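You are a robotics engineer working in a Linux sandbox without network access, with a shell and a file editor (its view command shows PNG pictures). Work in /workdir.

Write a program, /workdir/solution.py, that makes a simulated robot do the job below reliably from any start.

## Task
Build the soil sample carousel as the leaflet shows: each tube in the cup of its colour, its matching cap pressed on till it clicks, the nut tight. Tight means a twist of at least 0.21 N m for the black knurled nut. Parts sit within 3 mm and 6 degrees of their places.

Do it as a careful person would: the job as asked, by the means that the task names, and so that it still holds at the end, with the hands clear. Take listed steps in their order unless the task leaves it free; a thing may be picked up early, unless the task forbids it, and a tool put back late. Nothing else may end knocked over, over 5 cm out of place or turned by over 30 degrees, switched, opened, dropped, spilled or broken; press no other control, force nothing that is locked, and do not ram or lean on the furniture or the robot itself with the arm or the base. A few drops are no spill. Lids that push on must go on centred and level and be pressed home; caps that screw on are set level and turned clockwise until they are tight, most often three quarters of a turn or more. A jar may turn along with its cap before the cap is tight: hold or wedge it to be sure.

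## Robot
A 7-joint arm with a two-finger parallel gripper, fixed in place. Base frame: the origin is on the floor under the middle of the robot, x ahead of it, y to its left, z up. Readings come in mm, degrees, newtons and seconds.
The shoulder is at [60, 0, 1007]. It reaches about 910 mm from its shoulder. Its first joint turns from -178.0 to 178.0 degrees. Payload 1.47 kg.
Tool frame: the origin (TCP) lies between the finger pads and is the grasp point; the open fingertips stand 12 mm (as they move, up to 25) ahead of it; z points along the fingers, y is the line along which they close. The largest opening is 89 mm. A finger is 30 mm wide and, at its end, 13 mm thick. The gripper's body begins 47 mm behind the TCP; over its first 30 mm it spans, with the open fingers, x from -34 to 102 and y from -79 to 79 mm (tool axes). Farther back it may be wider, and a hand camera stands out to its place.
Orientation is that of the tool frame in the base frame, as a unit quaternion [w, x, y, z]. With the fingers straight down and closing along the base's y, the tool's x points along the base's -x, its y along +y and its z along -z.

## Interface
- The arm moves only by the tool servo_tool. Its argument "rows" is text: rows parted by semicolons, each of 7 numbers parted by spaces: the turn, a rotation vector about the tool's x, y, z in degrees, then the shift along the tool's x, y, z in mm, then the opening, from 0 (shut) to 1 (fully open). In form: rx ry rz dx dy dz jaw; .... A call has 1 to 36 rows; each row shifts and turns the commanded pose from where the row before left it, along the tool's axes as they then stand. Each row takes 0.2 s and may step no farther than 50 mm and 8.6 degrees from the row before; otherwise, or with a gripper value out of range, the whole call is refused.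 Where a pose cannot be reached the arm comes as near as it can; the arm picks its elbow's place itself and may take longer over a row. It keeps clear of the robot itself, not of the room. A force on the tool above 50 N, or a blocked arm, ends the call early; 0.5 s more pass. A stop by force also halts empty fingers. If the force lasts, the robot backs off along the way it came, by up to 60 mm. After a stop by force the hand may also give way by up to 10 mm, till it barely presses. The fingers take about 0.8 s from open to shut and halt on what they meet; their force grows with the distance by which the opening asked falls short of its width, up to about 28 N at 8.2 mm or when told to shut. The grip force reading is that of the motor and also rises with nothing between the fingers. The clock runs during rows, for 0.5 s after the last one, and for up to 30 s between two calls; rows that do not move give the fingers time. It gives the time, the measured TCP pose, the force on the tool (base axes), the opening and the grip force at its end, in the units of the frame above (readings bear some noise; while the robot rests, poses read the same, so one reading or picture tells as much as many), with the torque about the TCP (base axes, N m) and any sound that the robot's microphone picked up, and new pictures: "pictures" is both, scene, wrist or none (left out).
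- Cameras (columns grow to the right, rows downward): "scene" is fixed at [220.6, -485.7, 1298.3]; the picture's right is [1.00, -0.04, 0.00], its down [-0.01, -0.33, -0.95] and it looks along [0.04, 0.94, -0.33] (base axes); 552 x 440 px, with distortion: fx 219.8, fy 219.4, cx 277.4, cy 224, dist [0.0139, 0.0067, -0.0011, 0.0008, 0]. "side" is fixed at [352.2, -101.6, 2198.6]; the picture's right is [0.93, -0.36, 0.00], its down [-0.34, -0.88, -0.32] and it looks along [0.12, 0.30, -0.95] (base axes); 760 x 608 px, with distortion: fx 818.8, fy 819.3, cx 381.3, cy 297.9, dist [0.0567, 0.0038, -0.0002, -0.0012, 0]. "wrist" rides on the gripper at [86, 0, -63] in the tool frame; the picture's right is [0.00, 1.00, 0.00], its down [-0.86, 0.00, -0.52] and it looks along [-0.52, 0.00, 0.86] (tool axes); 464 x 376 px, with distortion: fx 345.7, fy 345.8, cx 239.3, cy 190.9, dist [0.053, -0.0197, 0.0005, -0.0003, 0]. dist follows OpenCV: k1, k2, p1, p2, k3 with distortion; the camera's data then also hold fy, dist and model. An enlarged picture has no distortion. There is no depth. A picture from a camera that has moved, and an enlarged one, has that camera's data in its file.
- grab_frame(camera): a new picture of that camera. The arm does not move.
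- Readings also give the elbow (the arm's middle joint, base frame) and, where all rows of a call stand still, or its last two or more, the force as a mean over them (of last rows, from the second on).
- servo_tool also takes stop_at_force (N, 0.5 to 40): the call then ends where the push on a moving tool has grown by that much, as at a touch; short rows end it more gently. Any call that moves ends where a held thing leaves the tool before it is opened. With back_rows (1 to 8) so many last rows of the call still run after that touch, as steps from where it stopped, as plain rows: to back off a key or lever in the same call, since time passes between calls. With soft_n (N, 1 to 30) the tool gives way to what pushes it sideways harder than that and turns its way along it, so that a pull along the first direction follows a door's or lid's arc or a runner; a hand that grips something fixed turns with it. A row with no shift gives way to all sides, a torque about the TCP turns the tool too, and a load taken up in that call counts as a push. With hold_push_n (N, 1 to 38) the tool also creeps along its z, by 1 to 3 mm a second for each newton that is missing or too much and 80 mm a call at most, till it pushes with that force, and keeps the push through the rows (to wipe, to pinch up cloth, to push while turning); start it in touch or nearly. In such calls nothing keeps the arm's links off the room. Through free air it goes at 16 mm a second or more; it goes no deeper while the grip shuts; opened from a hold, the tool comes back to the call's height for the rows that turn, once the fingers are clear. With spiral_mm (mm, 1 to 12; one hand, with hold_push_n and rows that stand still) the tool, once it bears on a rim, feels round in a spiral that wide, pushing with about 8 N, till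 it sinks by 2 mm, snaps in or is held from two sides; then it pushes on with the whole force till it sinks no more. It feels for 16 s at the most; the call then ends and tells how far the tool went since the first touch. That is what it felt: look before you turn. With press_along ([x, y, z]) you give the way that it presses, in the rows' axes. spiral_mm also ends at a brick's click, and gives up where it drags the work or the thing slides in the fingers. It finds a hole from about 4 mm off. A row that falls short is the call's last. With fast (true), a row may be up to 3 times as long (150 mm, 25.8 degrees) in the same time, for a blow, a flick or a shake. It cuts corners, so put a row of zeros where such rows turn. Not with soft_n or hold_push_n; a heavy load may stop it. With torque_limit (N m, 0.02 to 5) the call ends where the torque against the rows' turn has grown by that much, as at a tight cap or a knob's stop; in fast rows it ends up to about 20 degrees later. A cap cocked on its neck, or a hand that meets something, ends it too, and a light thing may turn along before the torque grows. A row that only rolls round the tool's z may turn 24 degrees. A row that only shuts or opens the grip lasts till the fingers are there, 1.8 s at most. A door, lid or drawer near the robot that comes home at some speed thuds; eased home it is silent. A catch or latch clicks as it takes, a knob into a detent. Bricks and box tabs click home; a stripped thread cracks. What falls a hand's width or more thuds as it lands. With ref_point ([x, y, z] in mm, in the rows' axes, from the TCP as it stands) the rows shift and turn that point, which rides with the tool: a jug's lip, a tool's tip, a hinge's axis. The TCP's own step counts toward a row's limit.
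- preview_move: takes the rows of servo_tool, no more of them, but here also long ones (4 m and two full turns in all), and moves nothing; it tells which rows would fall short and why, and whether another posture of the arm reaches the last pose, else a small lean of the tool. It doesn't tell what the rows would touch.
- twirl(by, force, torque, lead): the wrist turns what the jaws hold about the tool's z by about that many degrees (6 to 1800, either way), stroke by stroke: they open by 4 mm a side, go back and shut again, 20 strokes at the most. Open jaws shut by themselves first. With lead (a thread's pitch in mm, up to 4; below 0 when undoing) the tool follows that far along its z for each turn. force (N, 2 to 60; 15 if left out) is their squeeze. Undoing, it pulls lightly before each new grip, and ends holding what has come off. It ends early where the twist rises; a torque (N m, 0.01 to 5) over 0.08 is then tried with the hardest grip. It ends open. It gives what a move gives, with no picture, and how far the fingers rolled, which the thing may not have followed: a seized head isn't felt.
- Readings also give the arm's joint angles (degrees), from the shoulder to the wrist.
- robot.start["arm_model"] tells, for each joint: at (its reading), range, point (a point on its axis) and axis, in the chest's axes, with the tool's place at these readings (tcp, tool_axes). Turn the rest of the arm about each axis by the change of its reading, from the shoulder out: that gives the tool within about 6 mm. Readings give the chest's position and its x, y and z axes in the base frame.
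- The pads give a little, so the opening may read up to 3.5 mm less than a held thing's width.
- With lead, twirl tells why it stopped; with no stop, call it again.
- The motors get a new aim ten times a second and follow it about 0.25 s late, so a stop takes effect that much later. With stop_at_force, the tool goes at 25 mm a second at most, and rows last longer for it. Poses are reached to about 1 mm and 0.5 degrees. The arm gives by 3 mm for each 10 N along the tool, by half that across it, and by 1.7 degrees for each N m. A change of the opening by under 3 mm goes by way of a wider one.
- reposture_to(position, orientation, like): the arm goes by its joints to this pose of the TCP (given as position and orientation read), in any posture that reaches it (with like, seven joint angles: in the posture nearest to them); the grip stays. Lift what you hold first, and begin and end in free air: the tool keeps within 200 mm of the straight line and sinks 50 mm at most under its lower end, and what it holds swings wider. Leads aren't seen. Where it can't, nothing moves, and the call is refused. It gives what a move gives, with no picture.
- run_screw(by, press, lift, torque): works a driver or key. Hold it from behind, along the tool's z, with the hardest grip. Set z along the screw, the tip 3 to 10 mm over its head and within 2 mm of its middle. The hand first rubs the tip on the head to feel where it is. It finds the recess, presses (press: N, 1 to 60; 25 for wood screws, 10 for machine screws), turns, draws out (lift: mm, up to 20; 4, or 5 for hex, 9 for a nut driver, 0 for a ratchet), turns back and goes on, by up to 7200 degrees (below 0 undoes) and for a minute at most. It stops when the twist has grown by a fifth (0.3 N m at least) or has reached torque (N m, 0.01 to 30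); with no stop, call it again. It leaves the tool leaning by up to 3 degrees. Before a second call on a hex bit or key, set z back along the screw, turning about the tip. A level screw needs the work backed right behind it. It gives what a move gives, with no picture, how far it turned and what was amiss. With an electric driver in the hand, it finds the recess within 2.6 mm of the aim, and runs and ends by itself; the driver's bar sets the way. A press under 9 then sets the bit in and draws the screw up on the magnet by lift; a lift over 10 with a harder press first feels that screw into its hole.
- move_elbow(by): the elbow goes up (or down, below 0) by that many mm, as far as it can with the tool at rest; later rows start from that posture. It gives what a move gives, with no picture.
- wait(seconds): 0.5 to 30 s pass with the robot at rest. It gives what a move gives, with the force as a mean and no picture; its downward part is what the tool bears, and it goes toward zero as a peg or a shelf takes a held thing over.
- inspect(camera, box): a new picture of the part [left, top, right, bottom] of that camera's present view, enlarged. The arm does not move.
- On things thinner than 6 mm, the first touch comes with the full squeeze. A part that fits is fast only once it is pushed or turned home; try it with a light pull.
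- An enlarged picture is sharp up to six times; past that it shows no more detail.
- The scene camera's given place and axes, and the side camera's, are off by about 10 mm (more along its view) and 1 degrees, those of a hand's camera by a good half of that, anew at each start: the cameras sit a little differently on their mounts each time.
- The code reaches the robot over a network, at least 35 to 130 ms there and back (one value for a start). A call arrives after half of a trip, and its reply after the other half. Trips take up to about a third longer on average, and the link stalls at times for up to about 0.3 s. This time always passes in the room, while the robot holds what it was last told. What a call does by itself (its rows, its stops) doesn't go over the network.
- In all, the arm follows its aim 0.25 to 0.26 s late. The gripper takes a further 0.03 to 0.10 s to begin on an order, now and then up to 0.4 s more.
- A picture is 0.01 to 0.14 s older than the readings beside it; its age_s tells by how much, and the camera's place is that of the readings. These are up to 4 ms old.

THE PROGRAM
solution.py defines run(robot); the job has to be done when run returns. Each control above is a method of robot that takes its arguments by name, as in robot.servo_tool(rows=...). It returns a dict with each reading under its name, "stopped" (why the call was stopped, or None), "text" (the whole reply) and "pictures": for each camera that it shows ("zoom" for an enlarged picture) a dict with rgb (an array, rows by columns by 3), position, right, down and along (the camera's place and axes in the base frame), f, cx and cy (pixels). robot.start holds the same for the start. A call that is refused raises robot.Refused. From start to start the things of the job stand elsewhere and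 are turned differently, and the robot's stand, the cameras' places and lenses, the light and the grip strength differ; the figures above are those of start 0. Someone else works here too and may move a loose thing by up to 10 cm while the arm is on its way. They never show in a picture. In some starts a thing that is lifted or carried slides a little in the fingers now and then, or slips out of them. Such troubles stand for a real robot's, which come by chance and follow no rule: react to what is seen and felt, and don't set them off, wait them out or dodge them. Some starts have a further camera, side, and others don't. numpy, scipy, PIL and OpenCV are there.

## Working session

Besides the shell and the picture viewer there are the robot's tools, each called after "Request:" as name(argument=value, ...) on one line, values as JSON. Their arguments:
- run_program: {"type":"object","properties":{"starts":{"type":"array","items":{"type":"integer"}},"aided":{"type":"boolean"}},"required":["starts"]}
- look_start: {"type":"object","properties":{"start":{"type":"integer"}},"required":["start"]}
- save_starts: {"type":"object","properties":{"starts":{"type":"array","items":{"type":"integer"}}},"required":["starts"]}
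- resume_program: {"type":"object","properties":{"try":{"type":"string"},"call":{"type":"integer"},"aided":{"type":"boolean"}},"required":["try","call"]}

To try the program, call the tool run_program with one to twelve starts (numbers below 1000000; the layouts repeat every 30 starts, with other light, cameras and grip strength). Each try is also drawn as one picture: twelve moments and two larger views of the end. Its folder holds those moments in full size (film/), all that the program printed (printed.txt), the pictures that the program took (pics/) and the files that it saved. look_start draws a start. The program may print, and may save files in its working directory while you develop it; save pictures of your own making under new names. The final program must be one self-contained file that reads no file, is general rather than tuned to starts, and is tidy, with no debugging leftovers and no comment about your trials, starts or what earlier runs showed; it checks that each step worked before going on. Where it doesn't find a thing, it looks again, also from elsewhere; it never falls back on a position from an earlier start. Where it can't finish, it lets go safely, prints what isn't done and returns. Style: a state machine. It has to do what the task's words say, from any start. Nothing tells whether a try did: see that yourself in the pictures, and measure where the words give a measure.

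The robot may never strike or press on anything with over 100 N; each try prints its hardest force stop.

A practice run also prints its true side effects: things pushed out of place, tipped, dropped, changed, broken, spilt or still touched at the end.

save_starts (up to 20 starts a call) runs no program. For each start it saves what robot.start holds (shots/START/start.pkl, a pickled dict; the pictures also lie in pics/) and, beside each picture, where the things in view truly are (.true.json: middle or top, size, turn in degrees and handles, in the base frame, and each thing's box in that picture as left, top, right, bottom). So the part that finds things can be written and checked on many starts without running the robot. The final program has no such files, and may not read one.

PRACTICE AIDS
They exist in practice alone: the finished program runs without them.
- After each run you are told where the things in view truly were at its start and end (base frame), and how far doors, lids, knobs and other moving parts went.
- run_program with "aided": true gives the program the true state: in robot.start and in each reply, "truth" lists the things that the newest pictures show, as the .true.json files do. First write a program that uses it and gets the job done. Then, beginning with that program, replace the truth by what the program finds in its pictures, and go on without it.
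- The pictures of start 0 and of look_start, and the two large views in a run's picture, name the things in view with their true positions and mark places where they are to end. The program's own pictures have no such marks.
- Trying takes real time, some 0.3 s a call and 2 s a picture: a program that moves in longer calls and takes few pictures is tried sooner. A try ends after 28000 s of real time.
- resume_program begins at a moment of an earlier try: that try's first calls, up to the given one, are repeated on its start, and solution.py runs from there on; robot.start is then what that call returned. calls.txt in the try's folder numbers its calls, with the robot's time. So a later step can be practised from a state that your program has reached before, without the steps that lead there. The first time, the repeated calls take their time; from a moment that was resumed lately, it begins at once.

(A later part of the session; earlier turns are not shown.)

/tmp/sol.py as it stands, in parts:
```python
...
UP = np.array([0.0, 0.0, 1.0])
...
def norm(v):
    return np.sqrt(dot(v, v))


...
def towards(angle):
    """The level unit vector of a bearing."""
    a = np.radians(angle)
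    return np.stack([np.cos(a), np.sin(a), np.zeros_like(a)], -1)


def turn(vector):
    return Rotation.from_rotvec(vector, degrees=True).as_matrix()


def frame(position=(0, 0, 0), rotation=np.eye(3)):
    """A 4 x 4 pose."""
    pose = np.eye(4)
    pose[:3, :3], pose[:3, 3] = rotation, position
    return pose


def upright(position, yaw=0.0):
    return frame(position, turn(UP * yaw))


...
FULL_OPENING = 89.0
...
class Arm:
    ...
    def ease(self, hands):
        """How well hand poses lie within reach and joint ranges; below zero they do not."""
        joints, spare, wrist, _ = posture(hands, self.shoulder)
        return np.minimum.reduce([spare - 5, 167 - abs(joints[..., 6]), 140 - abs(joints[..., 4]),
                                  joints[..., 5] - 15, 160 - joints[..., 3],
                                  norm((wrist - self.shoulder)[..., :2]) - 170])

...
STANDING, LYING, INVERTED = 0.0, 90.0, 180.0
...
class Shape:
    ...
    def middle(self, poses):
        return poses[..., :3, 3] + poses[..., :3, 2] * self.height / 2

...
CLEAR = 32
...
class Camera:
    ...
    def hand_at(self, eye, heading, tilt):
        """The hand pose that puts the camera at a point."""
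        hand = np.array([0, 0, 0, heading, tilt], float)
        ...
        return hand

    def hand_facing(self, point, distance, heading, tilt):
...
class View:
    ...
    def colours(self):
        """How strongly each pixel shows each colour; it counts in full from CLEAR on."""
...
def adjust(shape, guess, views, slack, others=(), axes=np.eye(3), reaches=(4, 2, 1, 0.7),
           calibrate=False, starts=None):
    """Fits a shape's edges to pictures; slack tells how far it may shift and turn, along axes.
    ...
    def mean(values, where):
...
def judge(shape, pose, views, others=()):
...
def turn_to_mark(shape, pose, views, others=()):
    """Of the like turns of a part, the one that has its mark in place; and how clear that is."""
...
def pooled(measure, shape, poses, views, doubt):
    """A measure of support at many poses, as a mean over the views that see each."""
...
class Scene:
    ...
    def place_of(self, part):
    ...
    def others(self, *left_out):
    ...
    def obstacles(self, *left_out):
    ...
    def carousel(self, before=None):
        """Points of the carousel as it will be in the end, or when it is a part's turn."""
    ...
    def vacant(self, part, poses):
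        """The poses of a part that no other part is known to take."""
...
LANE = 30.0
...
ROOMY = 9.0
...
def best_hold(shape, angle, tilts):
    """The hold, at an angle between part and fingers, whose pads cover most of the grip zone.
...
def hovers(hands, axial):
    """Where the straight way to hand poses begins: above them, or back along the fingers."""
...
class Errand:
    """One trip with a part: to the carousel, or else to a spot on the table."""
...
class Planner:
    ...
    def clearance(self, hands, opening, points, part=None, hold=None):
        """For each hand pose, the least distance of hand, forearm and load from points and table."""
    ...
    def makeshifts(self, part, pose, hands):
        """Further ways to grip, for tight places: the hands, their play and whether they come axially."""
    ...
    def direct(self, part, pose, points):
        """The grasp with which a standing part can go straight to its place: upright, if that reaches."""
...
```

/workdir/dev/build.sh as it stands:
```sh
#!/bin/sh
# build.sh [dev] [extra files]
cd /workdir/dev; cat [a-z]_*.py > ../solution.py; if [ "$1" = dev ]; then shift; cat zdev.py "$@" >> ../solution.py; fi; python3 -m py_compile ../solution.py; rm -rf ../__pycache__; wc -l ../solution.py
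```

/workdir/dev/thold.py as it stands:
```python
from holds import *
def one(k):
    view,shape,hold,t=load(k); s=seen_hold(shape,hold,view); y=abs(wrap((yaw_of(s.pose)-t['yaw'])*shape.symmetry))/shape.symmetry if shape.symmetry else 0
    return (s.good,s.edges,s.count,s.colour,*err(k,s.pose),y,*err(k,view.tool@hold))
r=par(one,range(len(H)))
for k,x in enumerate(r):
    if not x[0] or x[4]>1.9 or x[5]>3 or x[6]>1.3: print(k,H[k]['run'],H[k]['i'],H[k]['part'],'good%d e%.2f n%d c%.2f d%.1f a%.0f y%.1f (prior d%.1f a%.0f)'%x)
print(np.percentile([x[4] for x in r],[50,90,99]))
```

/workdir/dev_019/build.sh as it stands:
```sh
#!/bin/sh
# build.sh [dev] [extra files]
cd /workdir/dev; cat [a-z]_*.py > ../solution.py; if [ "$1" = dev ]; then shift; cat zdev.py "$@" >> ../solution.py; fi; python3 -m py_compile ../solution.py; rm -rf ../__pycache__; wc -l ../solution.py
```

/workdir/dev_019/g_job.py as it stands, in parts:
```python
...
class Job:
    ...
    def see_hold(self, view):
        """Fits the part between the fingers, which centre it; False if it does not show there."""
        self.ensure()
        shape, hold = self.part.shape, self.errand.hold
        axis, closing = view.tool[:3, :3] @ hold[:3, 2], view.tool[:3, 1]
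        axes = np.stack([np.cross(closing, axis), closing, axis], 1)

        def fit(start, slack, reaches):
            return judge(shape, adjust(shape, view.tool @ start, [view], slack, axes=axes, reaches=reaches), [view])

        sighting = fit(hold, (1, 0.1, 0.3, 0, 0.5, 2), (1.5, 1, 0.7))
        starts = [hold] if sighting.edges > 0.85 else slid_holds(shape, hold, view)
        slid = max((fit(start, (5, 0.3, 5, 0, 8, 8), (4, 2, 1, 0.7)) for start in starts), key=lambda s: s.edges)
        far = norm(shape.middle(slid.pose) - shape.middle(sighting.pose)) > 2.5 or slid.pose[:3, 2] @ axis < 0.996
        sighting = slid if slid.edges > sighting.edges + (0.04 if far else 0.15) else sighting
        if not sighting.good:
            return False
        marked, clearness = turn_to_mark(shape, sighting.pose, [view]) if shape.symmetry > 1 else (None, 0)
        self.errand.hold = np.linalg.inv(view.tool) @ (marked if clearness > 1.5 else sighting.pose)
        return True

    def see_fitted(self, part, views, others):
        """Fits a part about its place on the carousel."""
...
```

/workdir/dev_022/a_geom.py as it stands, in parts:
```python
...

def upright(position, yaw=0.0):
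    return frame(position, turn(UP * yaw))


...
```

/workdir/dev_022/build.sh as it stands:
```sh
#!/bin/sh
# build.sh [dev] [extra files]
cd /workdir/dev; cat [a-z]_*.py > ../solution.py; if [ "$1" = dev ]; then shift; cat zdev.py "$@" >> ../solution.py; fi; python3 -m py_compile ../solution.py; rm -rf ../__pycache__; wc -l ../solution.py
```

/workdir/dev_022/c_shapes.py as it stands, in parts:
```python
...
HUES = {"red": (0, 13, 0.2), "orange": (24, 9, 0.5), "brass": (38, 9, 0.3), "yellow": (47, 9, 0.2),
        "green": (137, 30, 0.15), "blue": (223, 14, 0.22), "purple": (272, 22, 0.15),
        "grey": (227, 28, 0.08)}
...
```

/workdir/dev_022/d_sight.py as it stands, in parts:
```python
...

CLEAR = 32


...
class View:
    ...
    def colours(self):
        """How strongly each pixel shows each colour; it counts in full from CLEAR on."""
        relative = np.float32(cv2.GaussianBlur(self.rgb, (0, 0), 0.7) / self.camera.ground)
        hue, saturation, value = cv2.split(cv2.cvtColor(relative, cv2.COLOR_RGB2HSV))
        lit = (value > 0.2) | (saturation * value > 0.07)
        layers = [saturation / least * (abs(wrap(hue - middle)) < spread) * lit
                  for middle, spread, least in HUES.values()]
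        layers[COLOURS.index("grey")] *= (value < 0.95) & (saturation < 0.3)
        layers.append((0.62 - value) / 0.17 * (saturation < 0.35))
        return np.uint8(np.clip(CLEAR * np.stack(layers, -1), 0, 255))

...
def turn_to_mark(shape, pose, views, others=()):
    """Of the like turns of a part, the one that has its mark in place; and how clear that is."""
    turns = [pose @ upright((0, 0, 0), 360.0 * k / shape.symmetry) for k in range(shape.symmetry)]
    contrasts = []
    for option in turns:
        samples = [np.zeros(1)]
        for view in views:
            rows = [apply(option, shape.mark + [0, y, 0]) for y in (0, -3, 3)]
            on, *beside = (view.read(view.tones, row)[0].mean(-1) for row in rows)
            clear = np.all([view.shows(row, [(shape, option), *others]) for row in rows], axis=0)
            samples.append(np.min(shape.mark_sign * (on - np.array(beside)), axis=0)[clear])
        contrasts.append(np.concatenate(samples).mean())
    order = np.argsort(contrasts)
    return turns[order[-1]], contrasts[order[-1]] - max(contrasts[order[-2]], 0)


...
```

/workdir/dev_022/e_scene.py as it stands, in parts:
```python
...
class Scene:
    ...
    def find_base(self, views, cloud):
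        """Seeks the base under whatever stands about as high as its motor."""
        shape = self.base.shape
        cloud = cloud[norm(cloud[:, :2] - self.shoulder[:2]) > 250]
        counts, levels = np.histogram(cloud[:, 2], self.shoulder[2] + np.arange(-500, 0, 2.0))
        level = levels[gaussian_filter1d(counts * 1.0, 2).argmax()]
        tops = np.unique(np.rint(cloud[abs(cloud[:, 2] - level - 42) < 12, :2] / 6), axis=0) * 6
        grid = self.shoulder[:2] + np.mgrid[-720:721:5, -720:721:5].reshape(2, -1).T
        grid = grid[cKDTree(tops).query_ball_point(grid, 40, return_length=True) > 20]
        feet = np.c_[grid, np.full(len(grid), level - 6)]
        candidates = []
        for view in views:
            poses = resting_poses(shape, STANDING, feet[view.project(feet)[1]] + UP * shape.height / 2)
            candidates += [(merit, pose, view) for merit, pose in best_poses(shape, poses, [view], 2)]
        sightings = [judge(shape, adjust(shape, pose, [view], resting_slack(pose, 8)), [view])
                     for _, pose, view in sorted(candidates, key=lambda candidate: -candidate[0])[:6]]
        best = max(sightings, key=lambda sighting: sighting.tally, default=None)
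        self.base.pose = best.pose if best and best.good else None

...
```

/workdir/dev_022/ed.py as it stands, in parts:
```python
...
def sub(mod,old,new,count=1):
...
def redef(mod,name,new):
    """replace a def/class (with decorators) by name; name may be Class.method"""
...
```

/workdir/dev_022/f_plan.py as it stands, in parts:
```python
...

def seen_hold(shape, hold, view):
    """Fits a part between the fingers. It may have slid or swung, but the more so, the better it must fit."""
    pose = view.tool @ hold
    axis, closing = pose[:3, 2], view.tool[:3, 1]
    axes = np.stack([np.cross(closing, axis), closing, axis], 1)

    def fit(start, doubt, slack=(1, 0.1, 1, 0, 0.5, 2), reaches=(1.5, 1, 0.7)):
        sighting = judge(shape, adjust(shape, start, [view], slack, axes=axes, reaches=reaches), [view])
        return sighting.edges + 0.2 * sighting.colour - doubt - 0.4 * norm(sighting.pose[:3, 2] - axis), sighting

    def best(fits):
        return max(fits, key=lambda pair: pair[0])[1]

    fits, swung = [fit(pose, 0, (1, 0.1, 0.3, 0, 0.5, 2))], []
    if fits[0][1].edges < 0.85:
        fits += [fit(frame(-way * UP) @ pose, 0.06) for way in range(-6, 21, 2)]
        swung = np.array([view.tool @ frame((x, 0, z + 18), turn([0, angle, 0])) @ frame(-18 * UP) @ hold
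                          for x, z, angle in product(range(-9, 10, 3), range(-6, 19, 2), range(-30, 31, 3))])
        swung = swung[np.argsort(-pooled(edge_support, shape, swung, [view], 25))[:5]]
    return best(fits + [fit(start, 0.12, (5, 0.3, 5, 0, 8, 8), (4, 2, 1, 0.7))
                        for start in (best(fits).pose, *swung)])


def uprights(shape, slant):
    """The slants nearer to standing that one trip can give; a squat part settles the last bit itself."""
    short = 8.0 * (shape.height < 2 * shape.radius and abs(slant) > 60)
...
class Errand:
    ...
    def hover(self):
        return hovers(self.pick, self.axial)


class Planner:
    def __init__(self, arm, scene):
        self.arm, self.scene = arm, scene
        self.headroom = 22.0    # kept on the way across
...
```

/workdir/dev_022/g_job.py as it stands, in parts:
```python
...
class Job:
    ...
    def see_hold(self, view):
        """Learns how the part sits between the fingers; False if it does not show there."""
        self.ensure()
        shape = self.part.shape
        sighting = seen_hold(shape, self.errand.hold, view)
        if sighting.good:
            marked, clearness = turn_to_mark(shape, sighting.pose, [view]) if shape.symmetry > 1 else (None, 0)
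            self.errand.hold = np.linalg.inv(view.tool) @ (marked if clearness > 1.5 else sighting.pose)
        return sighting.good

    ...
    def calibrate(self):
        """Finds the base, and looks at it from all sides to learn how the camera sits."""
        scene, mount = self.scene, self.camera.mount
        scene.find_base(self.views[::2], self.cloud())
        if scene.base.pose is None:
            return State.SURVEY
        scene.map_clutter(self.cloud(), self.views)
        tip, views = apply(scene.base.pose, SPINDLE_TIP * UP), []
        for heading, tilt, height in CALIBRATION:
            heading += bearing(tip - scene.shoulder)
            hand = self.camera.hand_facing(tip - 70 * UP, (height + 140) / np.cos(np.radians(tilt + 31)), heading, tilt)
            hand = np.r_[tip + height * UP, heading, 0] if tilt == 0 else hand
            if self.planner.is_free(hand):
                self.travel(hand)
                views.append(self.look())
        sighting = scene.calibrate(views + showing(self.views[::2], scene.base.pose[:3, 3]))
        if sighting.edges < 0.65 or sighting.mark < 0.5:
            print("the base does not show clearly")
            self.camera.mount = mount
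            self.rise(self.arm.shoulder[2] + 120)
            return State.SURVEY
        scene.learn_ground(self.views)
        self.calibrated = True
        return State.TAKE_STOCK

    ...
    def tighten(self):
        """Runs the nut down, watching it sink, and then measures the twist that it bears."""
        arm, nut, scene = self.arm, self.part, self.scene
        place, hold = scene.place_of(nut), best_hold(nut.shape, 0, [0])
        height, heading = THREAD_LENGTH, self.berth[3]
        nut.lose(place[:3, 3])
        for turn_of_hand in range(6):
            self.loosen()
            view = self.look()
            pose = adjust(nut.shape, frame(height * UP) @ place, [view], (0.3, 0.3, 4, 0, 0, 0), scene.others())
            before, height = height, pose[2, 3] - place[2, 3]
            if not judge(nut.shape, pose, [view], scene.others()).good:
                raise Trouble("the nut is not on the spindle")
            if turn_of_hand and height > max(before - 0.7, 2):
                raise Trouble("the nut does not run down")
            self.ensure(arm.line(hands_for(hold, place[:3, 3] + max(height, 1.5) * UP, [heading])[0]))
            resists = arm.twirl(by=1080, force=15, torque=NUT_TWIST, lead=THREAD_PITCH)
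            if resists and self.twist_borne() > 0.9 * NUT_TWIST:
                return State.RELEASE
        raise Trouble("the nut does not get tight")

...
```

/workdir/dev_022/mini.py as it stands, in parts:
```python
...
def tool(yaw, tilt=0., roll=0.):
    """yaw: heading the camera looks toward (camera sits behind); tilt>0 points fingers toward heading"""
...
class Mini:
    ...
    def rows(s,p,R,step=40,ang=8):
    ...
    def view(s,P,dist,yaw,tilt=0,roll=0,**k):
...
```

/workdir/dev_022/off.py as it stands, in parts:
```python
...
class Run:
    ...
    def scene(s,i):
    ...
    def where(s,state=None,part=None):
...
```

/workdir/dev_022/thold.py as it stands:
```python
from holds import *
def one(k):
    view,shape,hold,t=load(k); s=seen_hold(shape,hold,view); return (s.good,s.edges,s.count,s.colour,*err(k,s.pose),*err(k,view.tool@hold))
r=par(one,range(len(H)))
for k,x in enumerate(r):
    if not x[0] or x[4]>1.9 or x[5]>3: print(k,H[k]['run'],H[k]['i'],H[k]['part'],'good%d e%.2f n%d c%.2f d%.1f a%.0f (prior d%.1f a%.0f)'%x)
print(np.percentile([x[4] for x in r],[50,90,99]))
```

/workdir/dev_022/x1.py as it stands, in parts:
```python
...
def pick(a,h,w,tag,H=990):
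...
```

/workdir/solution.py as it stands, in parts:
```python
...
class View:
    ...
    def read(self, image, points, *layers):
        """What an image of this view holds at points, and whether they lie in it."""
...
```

```bash
cd /workdir/dev && export OMP_NUM_THREADS=1 OPENBLAS_NUM_THREADS=1 && python3 - <<'E'
from ed import *
sub('c','"purple": (272, 22, 0.15)','"purple": (280, 30, 0.15)')
redef('d','best_poses','''
def merits(shape, poses, views):
    """How well some pictures support each of many poses, by edges and by colours."""
    merit = 3 * pooled(edge_support, shape, poses, views, 25)
    return merit + pooled(colour_support, shape, poses, views, 5) if shape.colour else merit


def best_poses(shape, poses, views, count):
    """The few poses, well apart, that some pictures support best, each with its merit."""
    merit, best = merits(shape, poses, views), []
    while len(best) < count and merit.max(initial=0) > 0:
        best.append((merit.max(), poses[merit.argmax()]))
        near = norm(shape.middle(poses) - shape.middle(best[-1][1])) < 15
        merit[near & (abs(poses[:, 2, 2] - best[-1][1][2, 2]) < 0.5)] = 0
    return best
''')
redef('f','seen_hold','''
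def seen_hold(shape, hold, view):
    """Fits a part between the fingers. It may have slid, spun or swung; the more so, the better it must fit."""
    pose = view.tool @ hold
    axis, closing = pose[:3, 2], view.tool[:3, 1]
    axes = np.stack([np.cross(closing, axis), closing, axis], 1)

    def fit(start, doubt, slack=(1, 0.1, 1, 0, 0.5, 2), reaches=(1.5, 1, 0.7)):
        seen = judge(shape, adjust(shape, start, [view], slack, axes=axes, reaches=reaches), [view])
        merit = seen.edges * seen.count / (seen.count + 25) + 0.2 * seen.colour * (seen.dabs > 0)
        return merit - doubt - 0.4 * norm(seen.pose[:3, 2] - axis), seen

    def best(fits):
        return max(fits, key=lambda pair: pair[0])[1]

    fits, swung = [fit(pose, 0, (1, 0.1, 0.3, 0, 0.5, 2))], []
    if fits[0][1].edges < 0.85:
        fits += [fit(frame(-way * UP) @ pose, 0.05) for way in range(-6, 25, 2)]
        fits += [fit(pose @ upright(yaw=spin), 0.05) for spin in range(-15, 16, 3) if shape.symmetry]
        swung = np.array([view.tool @ frame((x, 0, z + 18), turn([0, angle, 0])) @ frame(-18 * UP) @ hold
                          for x, z, angle in product(range(-9, 10, 3), range(-6, 25, 2), range(-30, 31, 3))])
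        swung = swung[np.argsort(-merits(shape, swung, [view]))[:5]]
    return best(fits + [fit(start, 0.1, (5, 0.3, 5, 0, 8, 8), (4, 2, 1, 0.7))
                        for start in (best(fits).pose, *swung)])
''')
sub('a','def upright(position, yaw=0.0):','def upright(position=(0, 0, 0), yaw=0.0):')
sub('d','pose @ upright((0, 0, 0), 360.0 * k / shape.symmetry)','pose @ upright(yaw=360.0 * k / shape.symmetry)')
E
time python3 thold.py
```

```text
28 016_start13 102 green tube good0 e0.80 n135 c0.33 d1.1 a159 y0.0 (prior d7.0 a169)
30 016_start13 109 green tube good1 e0.96 n134 c0.76 d2.2 a0 y0.0 (prior d2.8 a0)
281 017_start34 132 nut good0 e0.83 n83 c0.41 d0.9 a0 y0.0 (prior d1.1 a0)
326 018_start31 45 nut good1 e0.88 n77 c0.98 d2.9 a0 y0.0 (prior d0.8 a0)
333 018_start31 59 green tube good0 e0.99 n122 c0.19 d0.4 a0 y0.0 (prior d0.5 a0)
338 018_start34 47 nut good1 e0.90 n77 c0.98 d2.4 a0 y0.0 (prior d0.4 a0)
346 018_start34 64 nut good0 e0.76 n84 c0.44 d0.7 a0 y0.0 (prior d0.9 a0)
363 018_start40 64 nut good1 e0.89 n83 c0.44 d1.0 a4 y0.0 (prior d1.0 a0)
370 018_start43 56 nut good1 e0.77 n102 c0.97 d2.6 a0 y0.0 (prior d2.8 a0)
380 018_start45 85 nut good1 e0.88 n75 c0.77 d2.8 a0 y0.0 (prior d0.7 a0)
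381 018_start45 88 nut good1 e0.71 n97 c0.88 d0.9 a5 y0.0 (prior d0.6 a5)
387 018_start45 101 green tube good0 e0.19 n21 c1.00 d120.6 a86 y0.0 (prior d120.6 a86)
390 018_start45 110 nut good0 e0.74 n87 c0.44 d0.6 a0 y0.0 (prior d0.6 a0)
413 019_start60 81 blue cap good1 e0.96 n49 c0.98 d2.1 a0 y0.0 (prior d1.9 a0)
529 019_start71 45 blue tube good1 e1.00 n127 c0.78 d2.0 a0 y0.0 (prior d0.8 a2)
646 020_start63 47 nut good1 e0.86 n80 c0.68 d2.7 a0 y0.0 (prior d1.2 a0)
728 020_start74 116 nut good1 e0.85 n89 c0.97 d5.1 a0 y0.0 (prior d1.6 a0)
1011 021_start131 75 blue tube good1 e0.94 n129 c0.91 d2.2 a0 y0.0 (prior d2.2 a0)
1021 021_start133 41 yellow tube good1 e0.97 n120 c0.96 d1.9 a1 y0.0 (prior d2.2 a1)
1059 022_start132 61 green tube good1 e0.57 n160 c0.88 d2.7 a4 y0.0 (prior d19.7 a4)
1094 022_start135 47 purple cap good1 e1.00 n50 c0.92 d2.3 a0 y0.0 (prior d2.0 a0)
1112 022_start136 41 blue tube good0 e0.97 n122 c0.18 d1.7 a1 y0.0 (prior d1.6 a1)
[0.64092761 1.11106806 1.94867321]
real	2m20.721s
user	4m13.744s
sys	0m21.989s
```

```bash
cd /workdir && sh dev/build.sh && (python3 -m pyflakes solution.py || true) 2>&1 | head -3; awk 'length>110{print FILENAME": "FNR": "length}' dev/[a-z]_*.py | wc -l; awk 'length>115{print FILENAME": "FNR": "length": "$0}' dev/[a-z]_*.py; python3 - <<'E'
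import ast,re,collections
s=open('/workdir/solution.py').read(); t=ast.parse(s)
names=collections.Counter(re.findall(r'[A-Za-z_]\w*',re.sub(r'""".*?"""|#.*?\n','\n',s,flags=re.S)))
defs=set()
for n in ast.walk(t):
    if isinstance(n,(ast.FunctionDef,ast.ClassDef)): defs.add(n.name)
    if isinstance(n,ast.Name) and isinstance(n.ctx,ast.Store): defs.add(n.id)
    if isinstance(n,ast.Attribute) and isinstance(n.ctx,ast.Store): defs.add(n.attr)
    if isinstance(n,ast.alias): defs.add(n.asname or n.name)
    if isinstance(n,ast.arg): defs.add(n.arg)
print([d for d in defs if names[d]<2])
for f in ast.walk(t):
    if isinstance(f,ast.FunctionDef):
        st={n.id for n in ast.walk(f) if isinstance(n,ast.Name) and isinstance(n.ctx,ast.Store)}|{a.arg for a in f.args.args}
        ld={n.id for n in ast.walk(f) if isinstance(n,ast.Name) and isinstance(n.ctx,ast.Load)}
        u=st-ld-{'_','self'}
        if u: print(f.name,u)
E
```

```text
2189 ../solution.py
python3.13: No module named pyflakes
21
dev/f_plan.py: 269: 116:             for hands, play, axial in self.makeshifts(part, pose, plain) if turns is alike else [(plain, 0, False)]:
dev/g_job.py: 155: 116:         hands = [self.camera.hand_at(arm.shoulder + reach * towards(azimuth) + height * UP, azimuth + heading, tilt)
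dev/g_job.py: 183: 120:             hand = self.camera.hand_facing(tip - 70 * UP, (height + 140) / np.cos(np.radians(tilt + 31)), heading, tilt)
['approach', 'cells', 'release', 'carry', 'align', 'finish', 'take_stock', 'tighten', 'grasp', 'recover', 'check', 'search', 'survey', 'abandon', 'choose']
alike {'shape'}
map_clutter {'cells'}
```

```bash
cd /workdir && awk 'length>110{print FILENAME": "FNR": "length": "$0}' dev/[a-z]_*.py
```

```text
dev/d_sight.py: 144: 112:     return points + radius * (sideways * np.sqrt(1 - lean ** 2) + np.cross(sideways, tangents) * lean), tangents
dev/d_sight.py: 218: 112:                 normal, target = normal + rows.T @ (rows * weights[:, None]), target - rows.T @ (gaps * weights)
dev/e_scene.py: 185: 114:             places = self.places(part, view, level + 2 + (shape.radius if posture == LYING else shape.height / 2))
dev/e_scene.py: 206: 111:         """Seeks a lost part all over some pictures; a pose that is not on free ground needs better support."""
dev/e_scene.py: 212: 114:                 merit = sighting.merit - 0.2 * (abs(above) > 3 or not len(self.vacant(part, sighting.pose[None])))
dev/e_scene.py: 246: 112:         cells, which, counts = np.unique(np.rint(cloud / CELL), axis=0, return_inverse=True, return_counts=True)
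dev/e_scene.py: 249: 113:         edges, inside = np.array([view.read(norm(view.directions), points) for view in views]).transpose(1, 0, 2)
dev/f_plan.py: 42: 112:     covered = np.minimum(15 - abs(lines[..., 0]), tip - lines[..., 2]).clip(0, 3).mean(1) * shape.grip_depth / 3
dev/f_plan.py: 60: 112:     """Fits a part between the fingers. It may have slid, spun or swung; the more so, the better it must fit."""
dev/f_plan.py: 163: 115:         return self.arm.ease(hand) > 0 and self.clearance(hand[None], FULL_OPENING, self.scene.obstacles())[0] > 25
dev/f_plan.py: 196: 115:         lengths = np.where(changes > LANE, np.inf, np.hypot(changes, 10 + norm(goal[:2] - start[:2]) / len(hands)))
dev/f_plan.py: 269: 116:             for hands, play, axial in self.makeshifts(part, pose, plain) if turns is alike else [(plain, 0, False)]:
dev/f_plan.py: 279: 112:                 found.append(Errand(part, hands[best], axial, opening, holds[best], merit[best], slant, direct))
dev/f_plan.py: 281: 112:             0.04 * abs(errand.pick[4]) + 0.15 * errand.opening + 0.5 * errand.axial - min(errand.merit, ROOMY)))
dev/f_plan.py: 299: 113:                 errand = self.direct(part, part.pose, np.vstack([self.scene.clutter, self.scene.carousel(part)]))
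dev/f_plan.py: 387: 111:         fitness, errand.spot, errand.heading = max(options, key=lambda option: option[0], default=(0, None, 0))
dev/f_plan.py: 417: 112:         hands = hands[self.clearance(hands, FULL_OPENING, self.scene.obstacles()) > 30] if len(hands) else hands
dev/g_job.py: 129: 111:             marked, clearness = turn_to_mark(shape, sighting.pose, [view]) if shape.symmetry > 1 else (None, 0)
dev/g_job.py: 155: 116:         hands = [self.camera.hand_at(arm.shoulder + reach * towards(azimuth) + height * UP, azimuth + heading, tilt)
dev/g_job.py: 183: 120:             hand = self.camera.hand_facing(tip - 70 * UP, (height + 140) / np.cos(np.radians(tilt + 31)), heading, tilt)
dev/g_job.py: 394: 112:             pose = adjust(nut.shape, frame(height * UP) @ place, [view], (0.3, 0.3, 4, 0, 0, 0), scene.others())
```

```bash
cd /workdir/dev && python3 - <<'E'
from ed import *
sub('d','''    return points + radius * (sideways * np.sqrt(1 - lean ** 2) + np.cross(sideways, tangents) * lean), tangents''',
'''    outward = sideways * np.sqrt(1 - lean ** 2) + np.cross(sideways, tangents) * lean
    return points + radius * outward, tangents''')
sub('d','''                normal, target = normal + rows.T @ (rows * weights[:, None]), target - rows.T @ (gaps * weights)''',
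'''                normal += rows.T @ (rows * weights[:, None])
                target -= rows.T @ (gaps * weights)''')
sub('e','''            places = self.places(part, view, level + 2 + (shape.radius if posture == LYING else shape.height / 2))''',
'''            middle = shape.radius if posture == LYING else shape.height / 2
            places = self.places(part, view, level + 2 + middle)''')
sub('e','''"""Seeks a lost part all over some pictures; a pose that is not on free ground needs better support."""''',
'''"""Seeks a lost part all over some pictures; a pose off free ground needs better support."""''')
sub('e','''                merit = sighting.merit - 0.2 * (abs(above) > 3 or not len(self.vacant(part, sighting.pose[None])))''',
'''                on_free_ground = abs(above) < 3 and len(self.vacant(part, sighting.pose[None]))
                merit = sighting.merit - 0.2 * (not on_free_ground)''')
sub('e','''cells, which, counts = np.unique''','''_, which, counts = np.unique''')
sub('e','''        edges, inside = np.array([view.read(norm(view.directions), points) for view in views]).transpose(1, 0, 2)''',
'''        edges, inside = np.stack([view.read(norm(view.directions), points) for view in views], 1)''')
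sub('f','''    covered = np.minimum(15 - abs(lines[..., 0]), tip - lines[..., 2]).clip(0, 3).mean(1) * shape.grip_depth / 3''',
'''    on_pads = np.minimum(15 - abs(lines[..., 0]), tip - lines[..., 2]).clip(0, 3) / 3
    covered = on_pads.mean(1) * shape.grip_depth''')
sub('f','''"""Fits a part between the fingers. It may have slid, spun or swung; the more so, the better it must fit."""''',
'''"""Fits a part between the fingers. The more it has slid, spun or swung, the better it must fit."""''')
sub('f','''        return self.arm.ease(hand) > 0 and self.clearance(hand[None], FULL_OPENING, self.scene.obstacles())[0] > 25''',
'''        room = self.clearance(hand[None], FULL_OPENING, self.scene.obstacles())[0]
        return self.arm.ease(hand) > 0 and room > 25''')
sub('f','''        lengths = np.where(changes > LANE, np.inf, np.hypot(changes, 10 + norm(goal[:2] - start[:2]) / len(hands)))''',
'''        advance = 10 + norm(goal[:2] - start[:2]) / len(hands)
        lengths = np.where(changes > LANE, np.inf, np.hypot(changes, advance))''')
sub('f','''            for hands, play, axial in self.makeshifts(part, pose, plain) if turns is alike else [(plain, 0, False)]:''',
'''            ways = self.makeshifts(part, pose, plain) if turns is alike else [(plain, 0, False)]
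            for hands, play, axial in ways:''')
sub('f','''                found.append(Errand(part, hands[best], axial, opening, holds[best], merit[best], slant, direct))
        return sorted((errand for errand in found if errand.merit > 0), key=lambda errand: (
            0.04 * abs(errand.pick[4]) + 0.15 * errand.opening + 0.5 * errand.axial - min(errand.merit, ROOMY)))''',
'''                if merit[best] > 0:
                    found.append(Errand(part, hands[best], axial, opening, holds[best], merit[best],
                                        slant, direct))
        return sorted(found, key=lambda errand: errand.awkwardness)''')
sub('f','''        return hovers(self.pick, self.axial)
''','''        return hovers(self.pick, self.axial)

    @property
    def awkwardness(self):
        return 0.04 * abs(self.pick[4]) + 0.15 * self.opening + 0.5 * self.axial - min(self.merit, ROOMY)
''')
sub('f','''                errand = self.direct(part, part.pose, np.vstack([self.scene.clutter, self.scene.carousel(part)]))''',
'''                points = np.vstack([self.scene.clutter, self.scene.carousel(part)])
                errand = self.direct(part, part.pose, points)''')
sub('f','''        fitness, errand.spot, errand.heading = max(options, key=lambda option: option[0], default=(0, None, 0))
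        return fitness > 0''','''        ease, errand.spot, errand.heading = max(options, key=lambda option: option[0], default=(0, None, 0))
        return ease > 0''')
sub('f','''        hands = hands[self.clearance(hands, FULL_OPENING, self.scene.obstacles()) > 30] if len(hands) else hands''',
'''        if len(hands):
            hands = hands[self.clearance(hands, FULL_OPENING, self.scene.obstacles()) > 30]''')
sub('g','''        if sighting.good:
            marked, clearness = turn_to_mark(shape, sighting.pose, [view]) if shape.symmetry > 1 else (None, 0)
            self.errand.hold = np.linalg.inv(view.tool) @ (marked if clearness > 1.5 else sighting.pose)
        return sighting.good''','''        if not sighting.good:
            return False
        if shape.symmetry > 1:
            marked, clearness = turn_to_mark(shape, sighting.pose, [view])
            sighting.pose = marked if clearness > 1.5 else sighting.pose
        self.errand.hold = np.linalg.inv(view.tool) @ sighting.pose
        return True''')
sub('g','''        hands = [self.camera.hand_at(arm.shoulder + reach * towards(azimuth) + height * UP, azimuth + heading, tilt)
''','''        hands = [self.camera.hand_at(arm.shoulder + reach * towards(azimuth) + height * UP,
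                                     azimuth + heading, tilt)
''')
sub('g','''            hand = self.camera.hand_facing(tip - 70 * UP, (height + 140) / np.cos(np.radians(tilt + 31)), heading, tilt)
            hand = np.r_[tip + height * UP, heading, 0] if tilt == 0 else hand
''','''            hand = np.r_[tip + height * UP, heading, 0]
            if tilt:
                distance = (height + 140) / np.cos(np.radians(tilt + CAMERA_TILT))
                hand = self.camera.hand_facing(tip - 70 * UP, distance, heading, tilt)
''')
sub('d','''CLEAR = 32
''','''CLEAR = 32              # the strength from which a colour counts in full
CAMERA_TILT = 31.0      # of the hand camera against the fingers
''')
sub('d','''"""How strongly each pixel shows each colour; it counts in full from CLEAR on."""''','''"""How strongly each pixel shows each colour."""''')
sub('g','''        place, hold = scene.place_of(nut), best_hold(nut.shape, 0, [0])''','''        place, hold, others = scene.place_of(nut), best_hold(nut.shape, 0, [0]), scene.others(nut)''')
sub('g','''(0.3, 0.3, 4, 0, 0, 0), scene.others())''','''(0.3, 0.3, 4, 0, 0, 0), others)''')
sub('g','''judge(nut.shape, pose, [view], scene.others()).good''','''judge(nut.shape, pose, [view], others).good''')
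E
awk 'length>110{print FILENAME": "FNR": "length": "$0}' [a-z]_*.py; sh build.sh
```

```text
2211 ../solution.py
```

```bash
cd /workdir && sh dev/build.sh dev
```

```text
2357 ../solution.py
```

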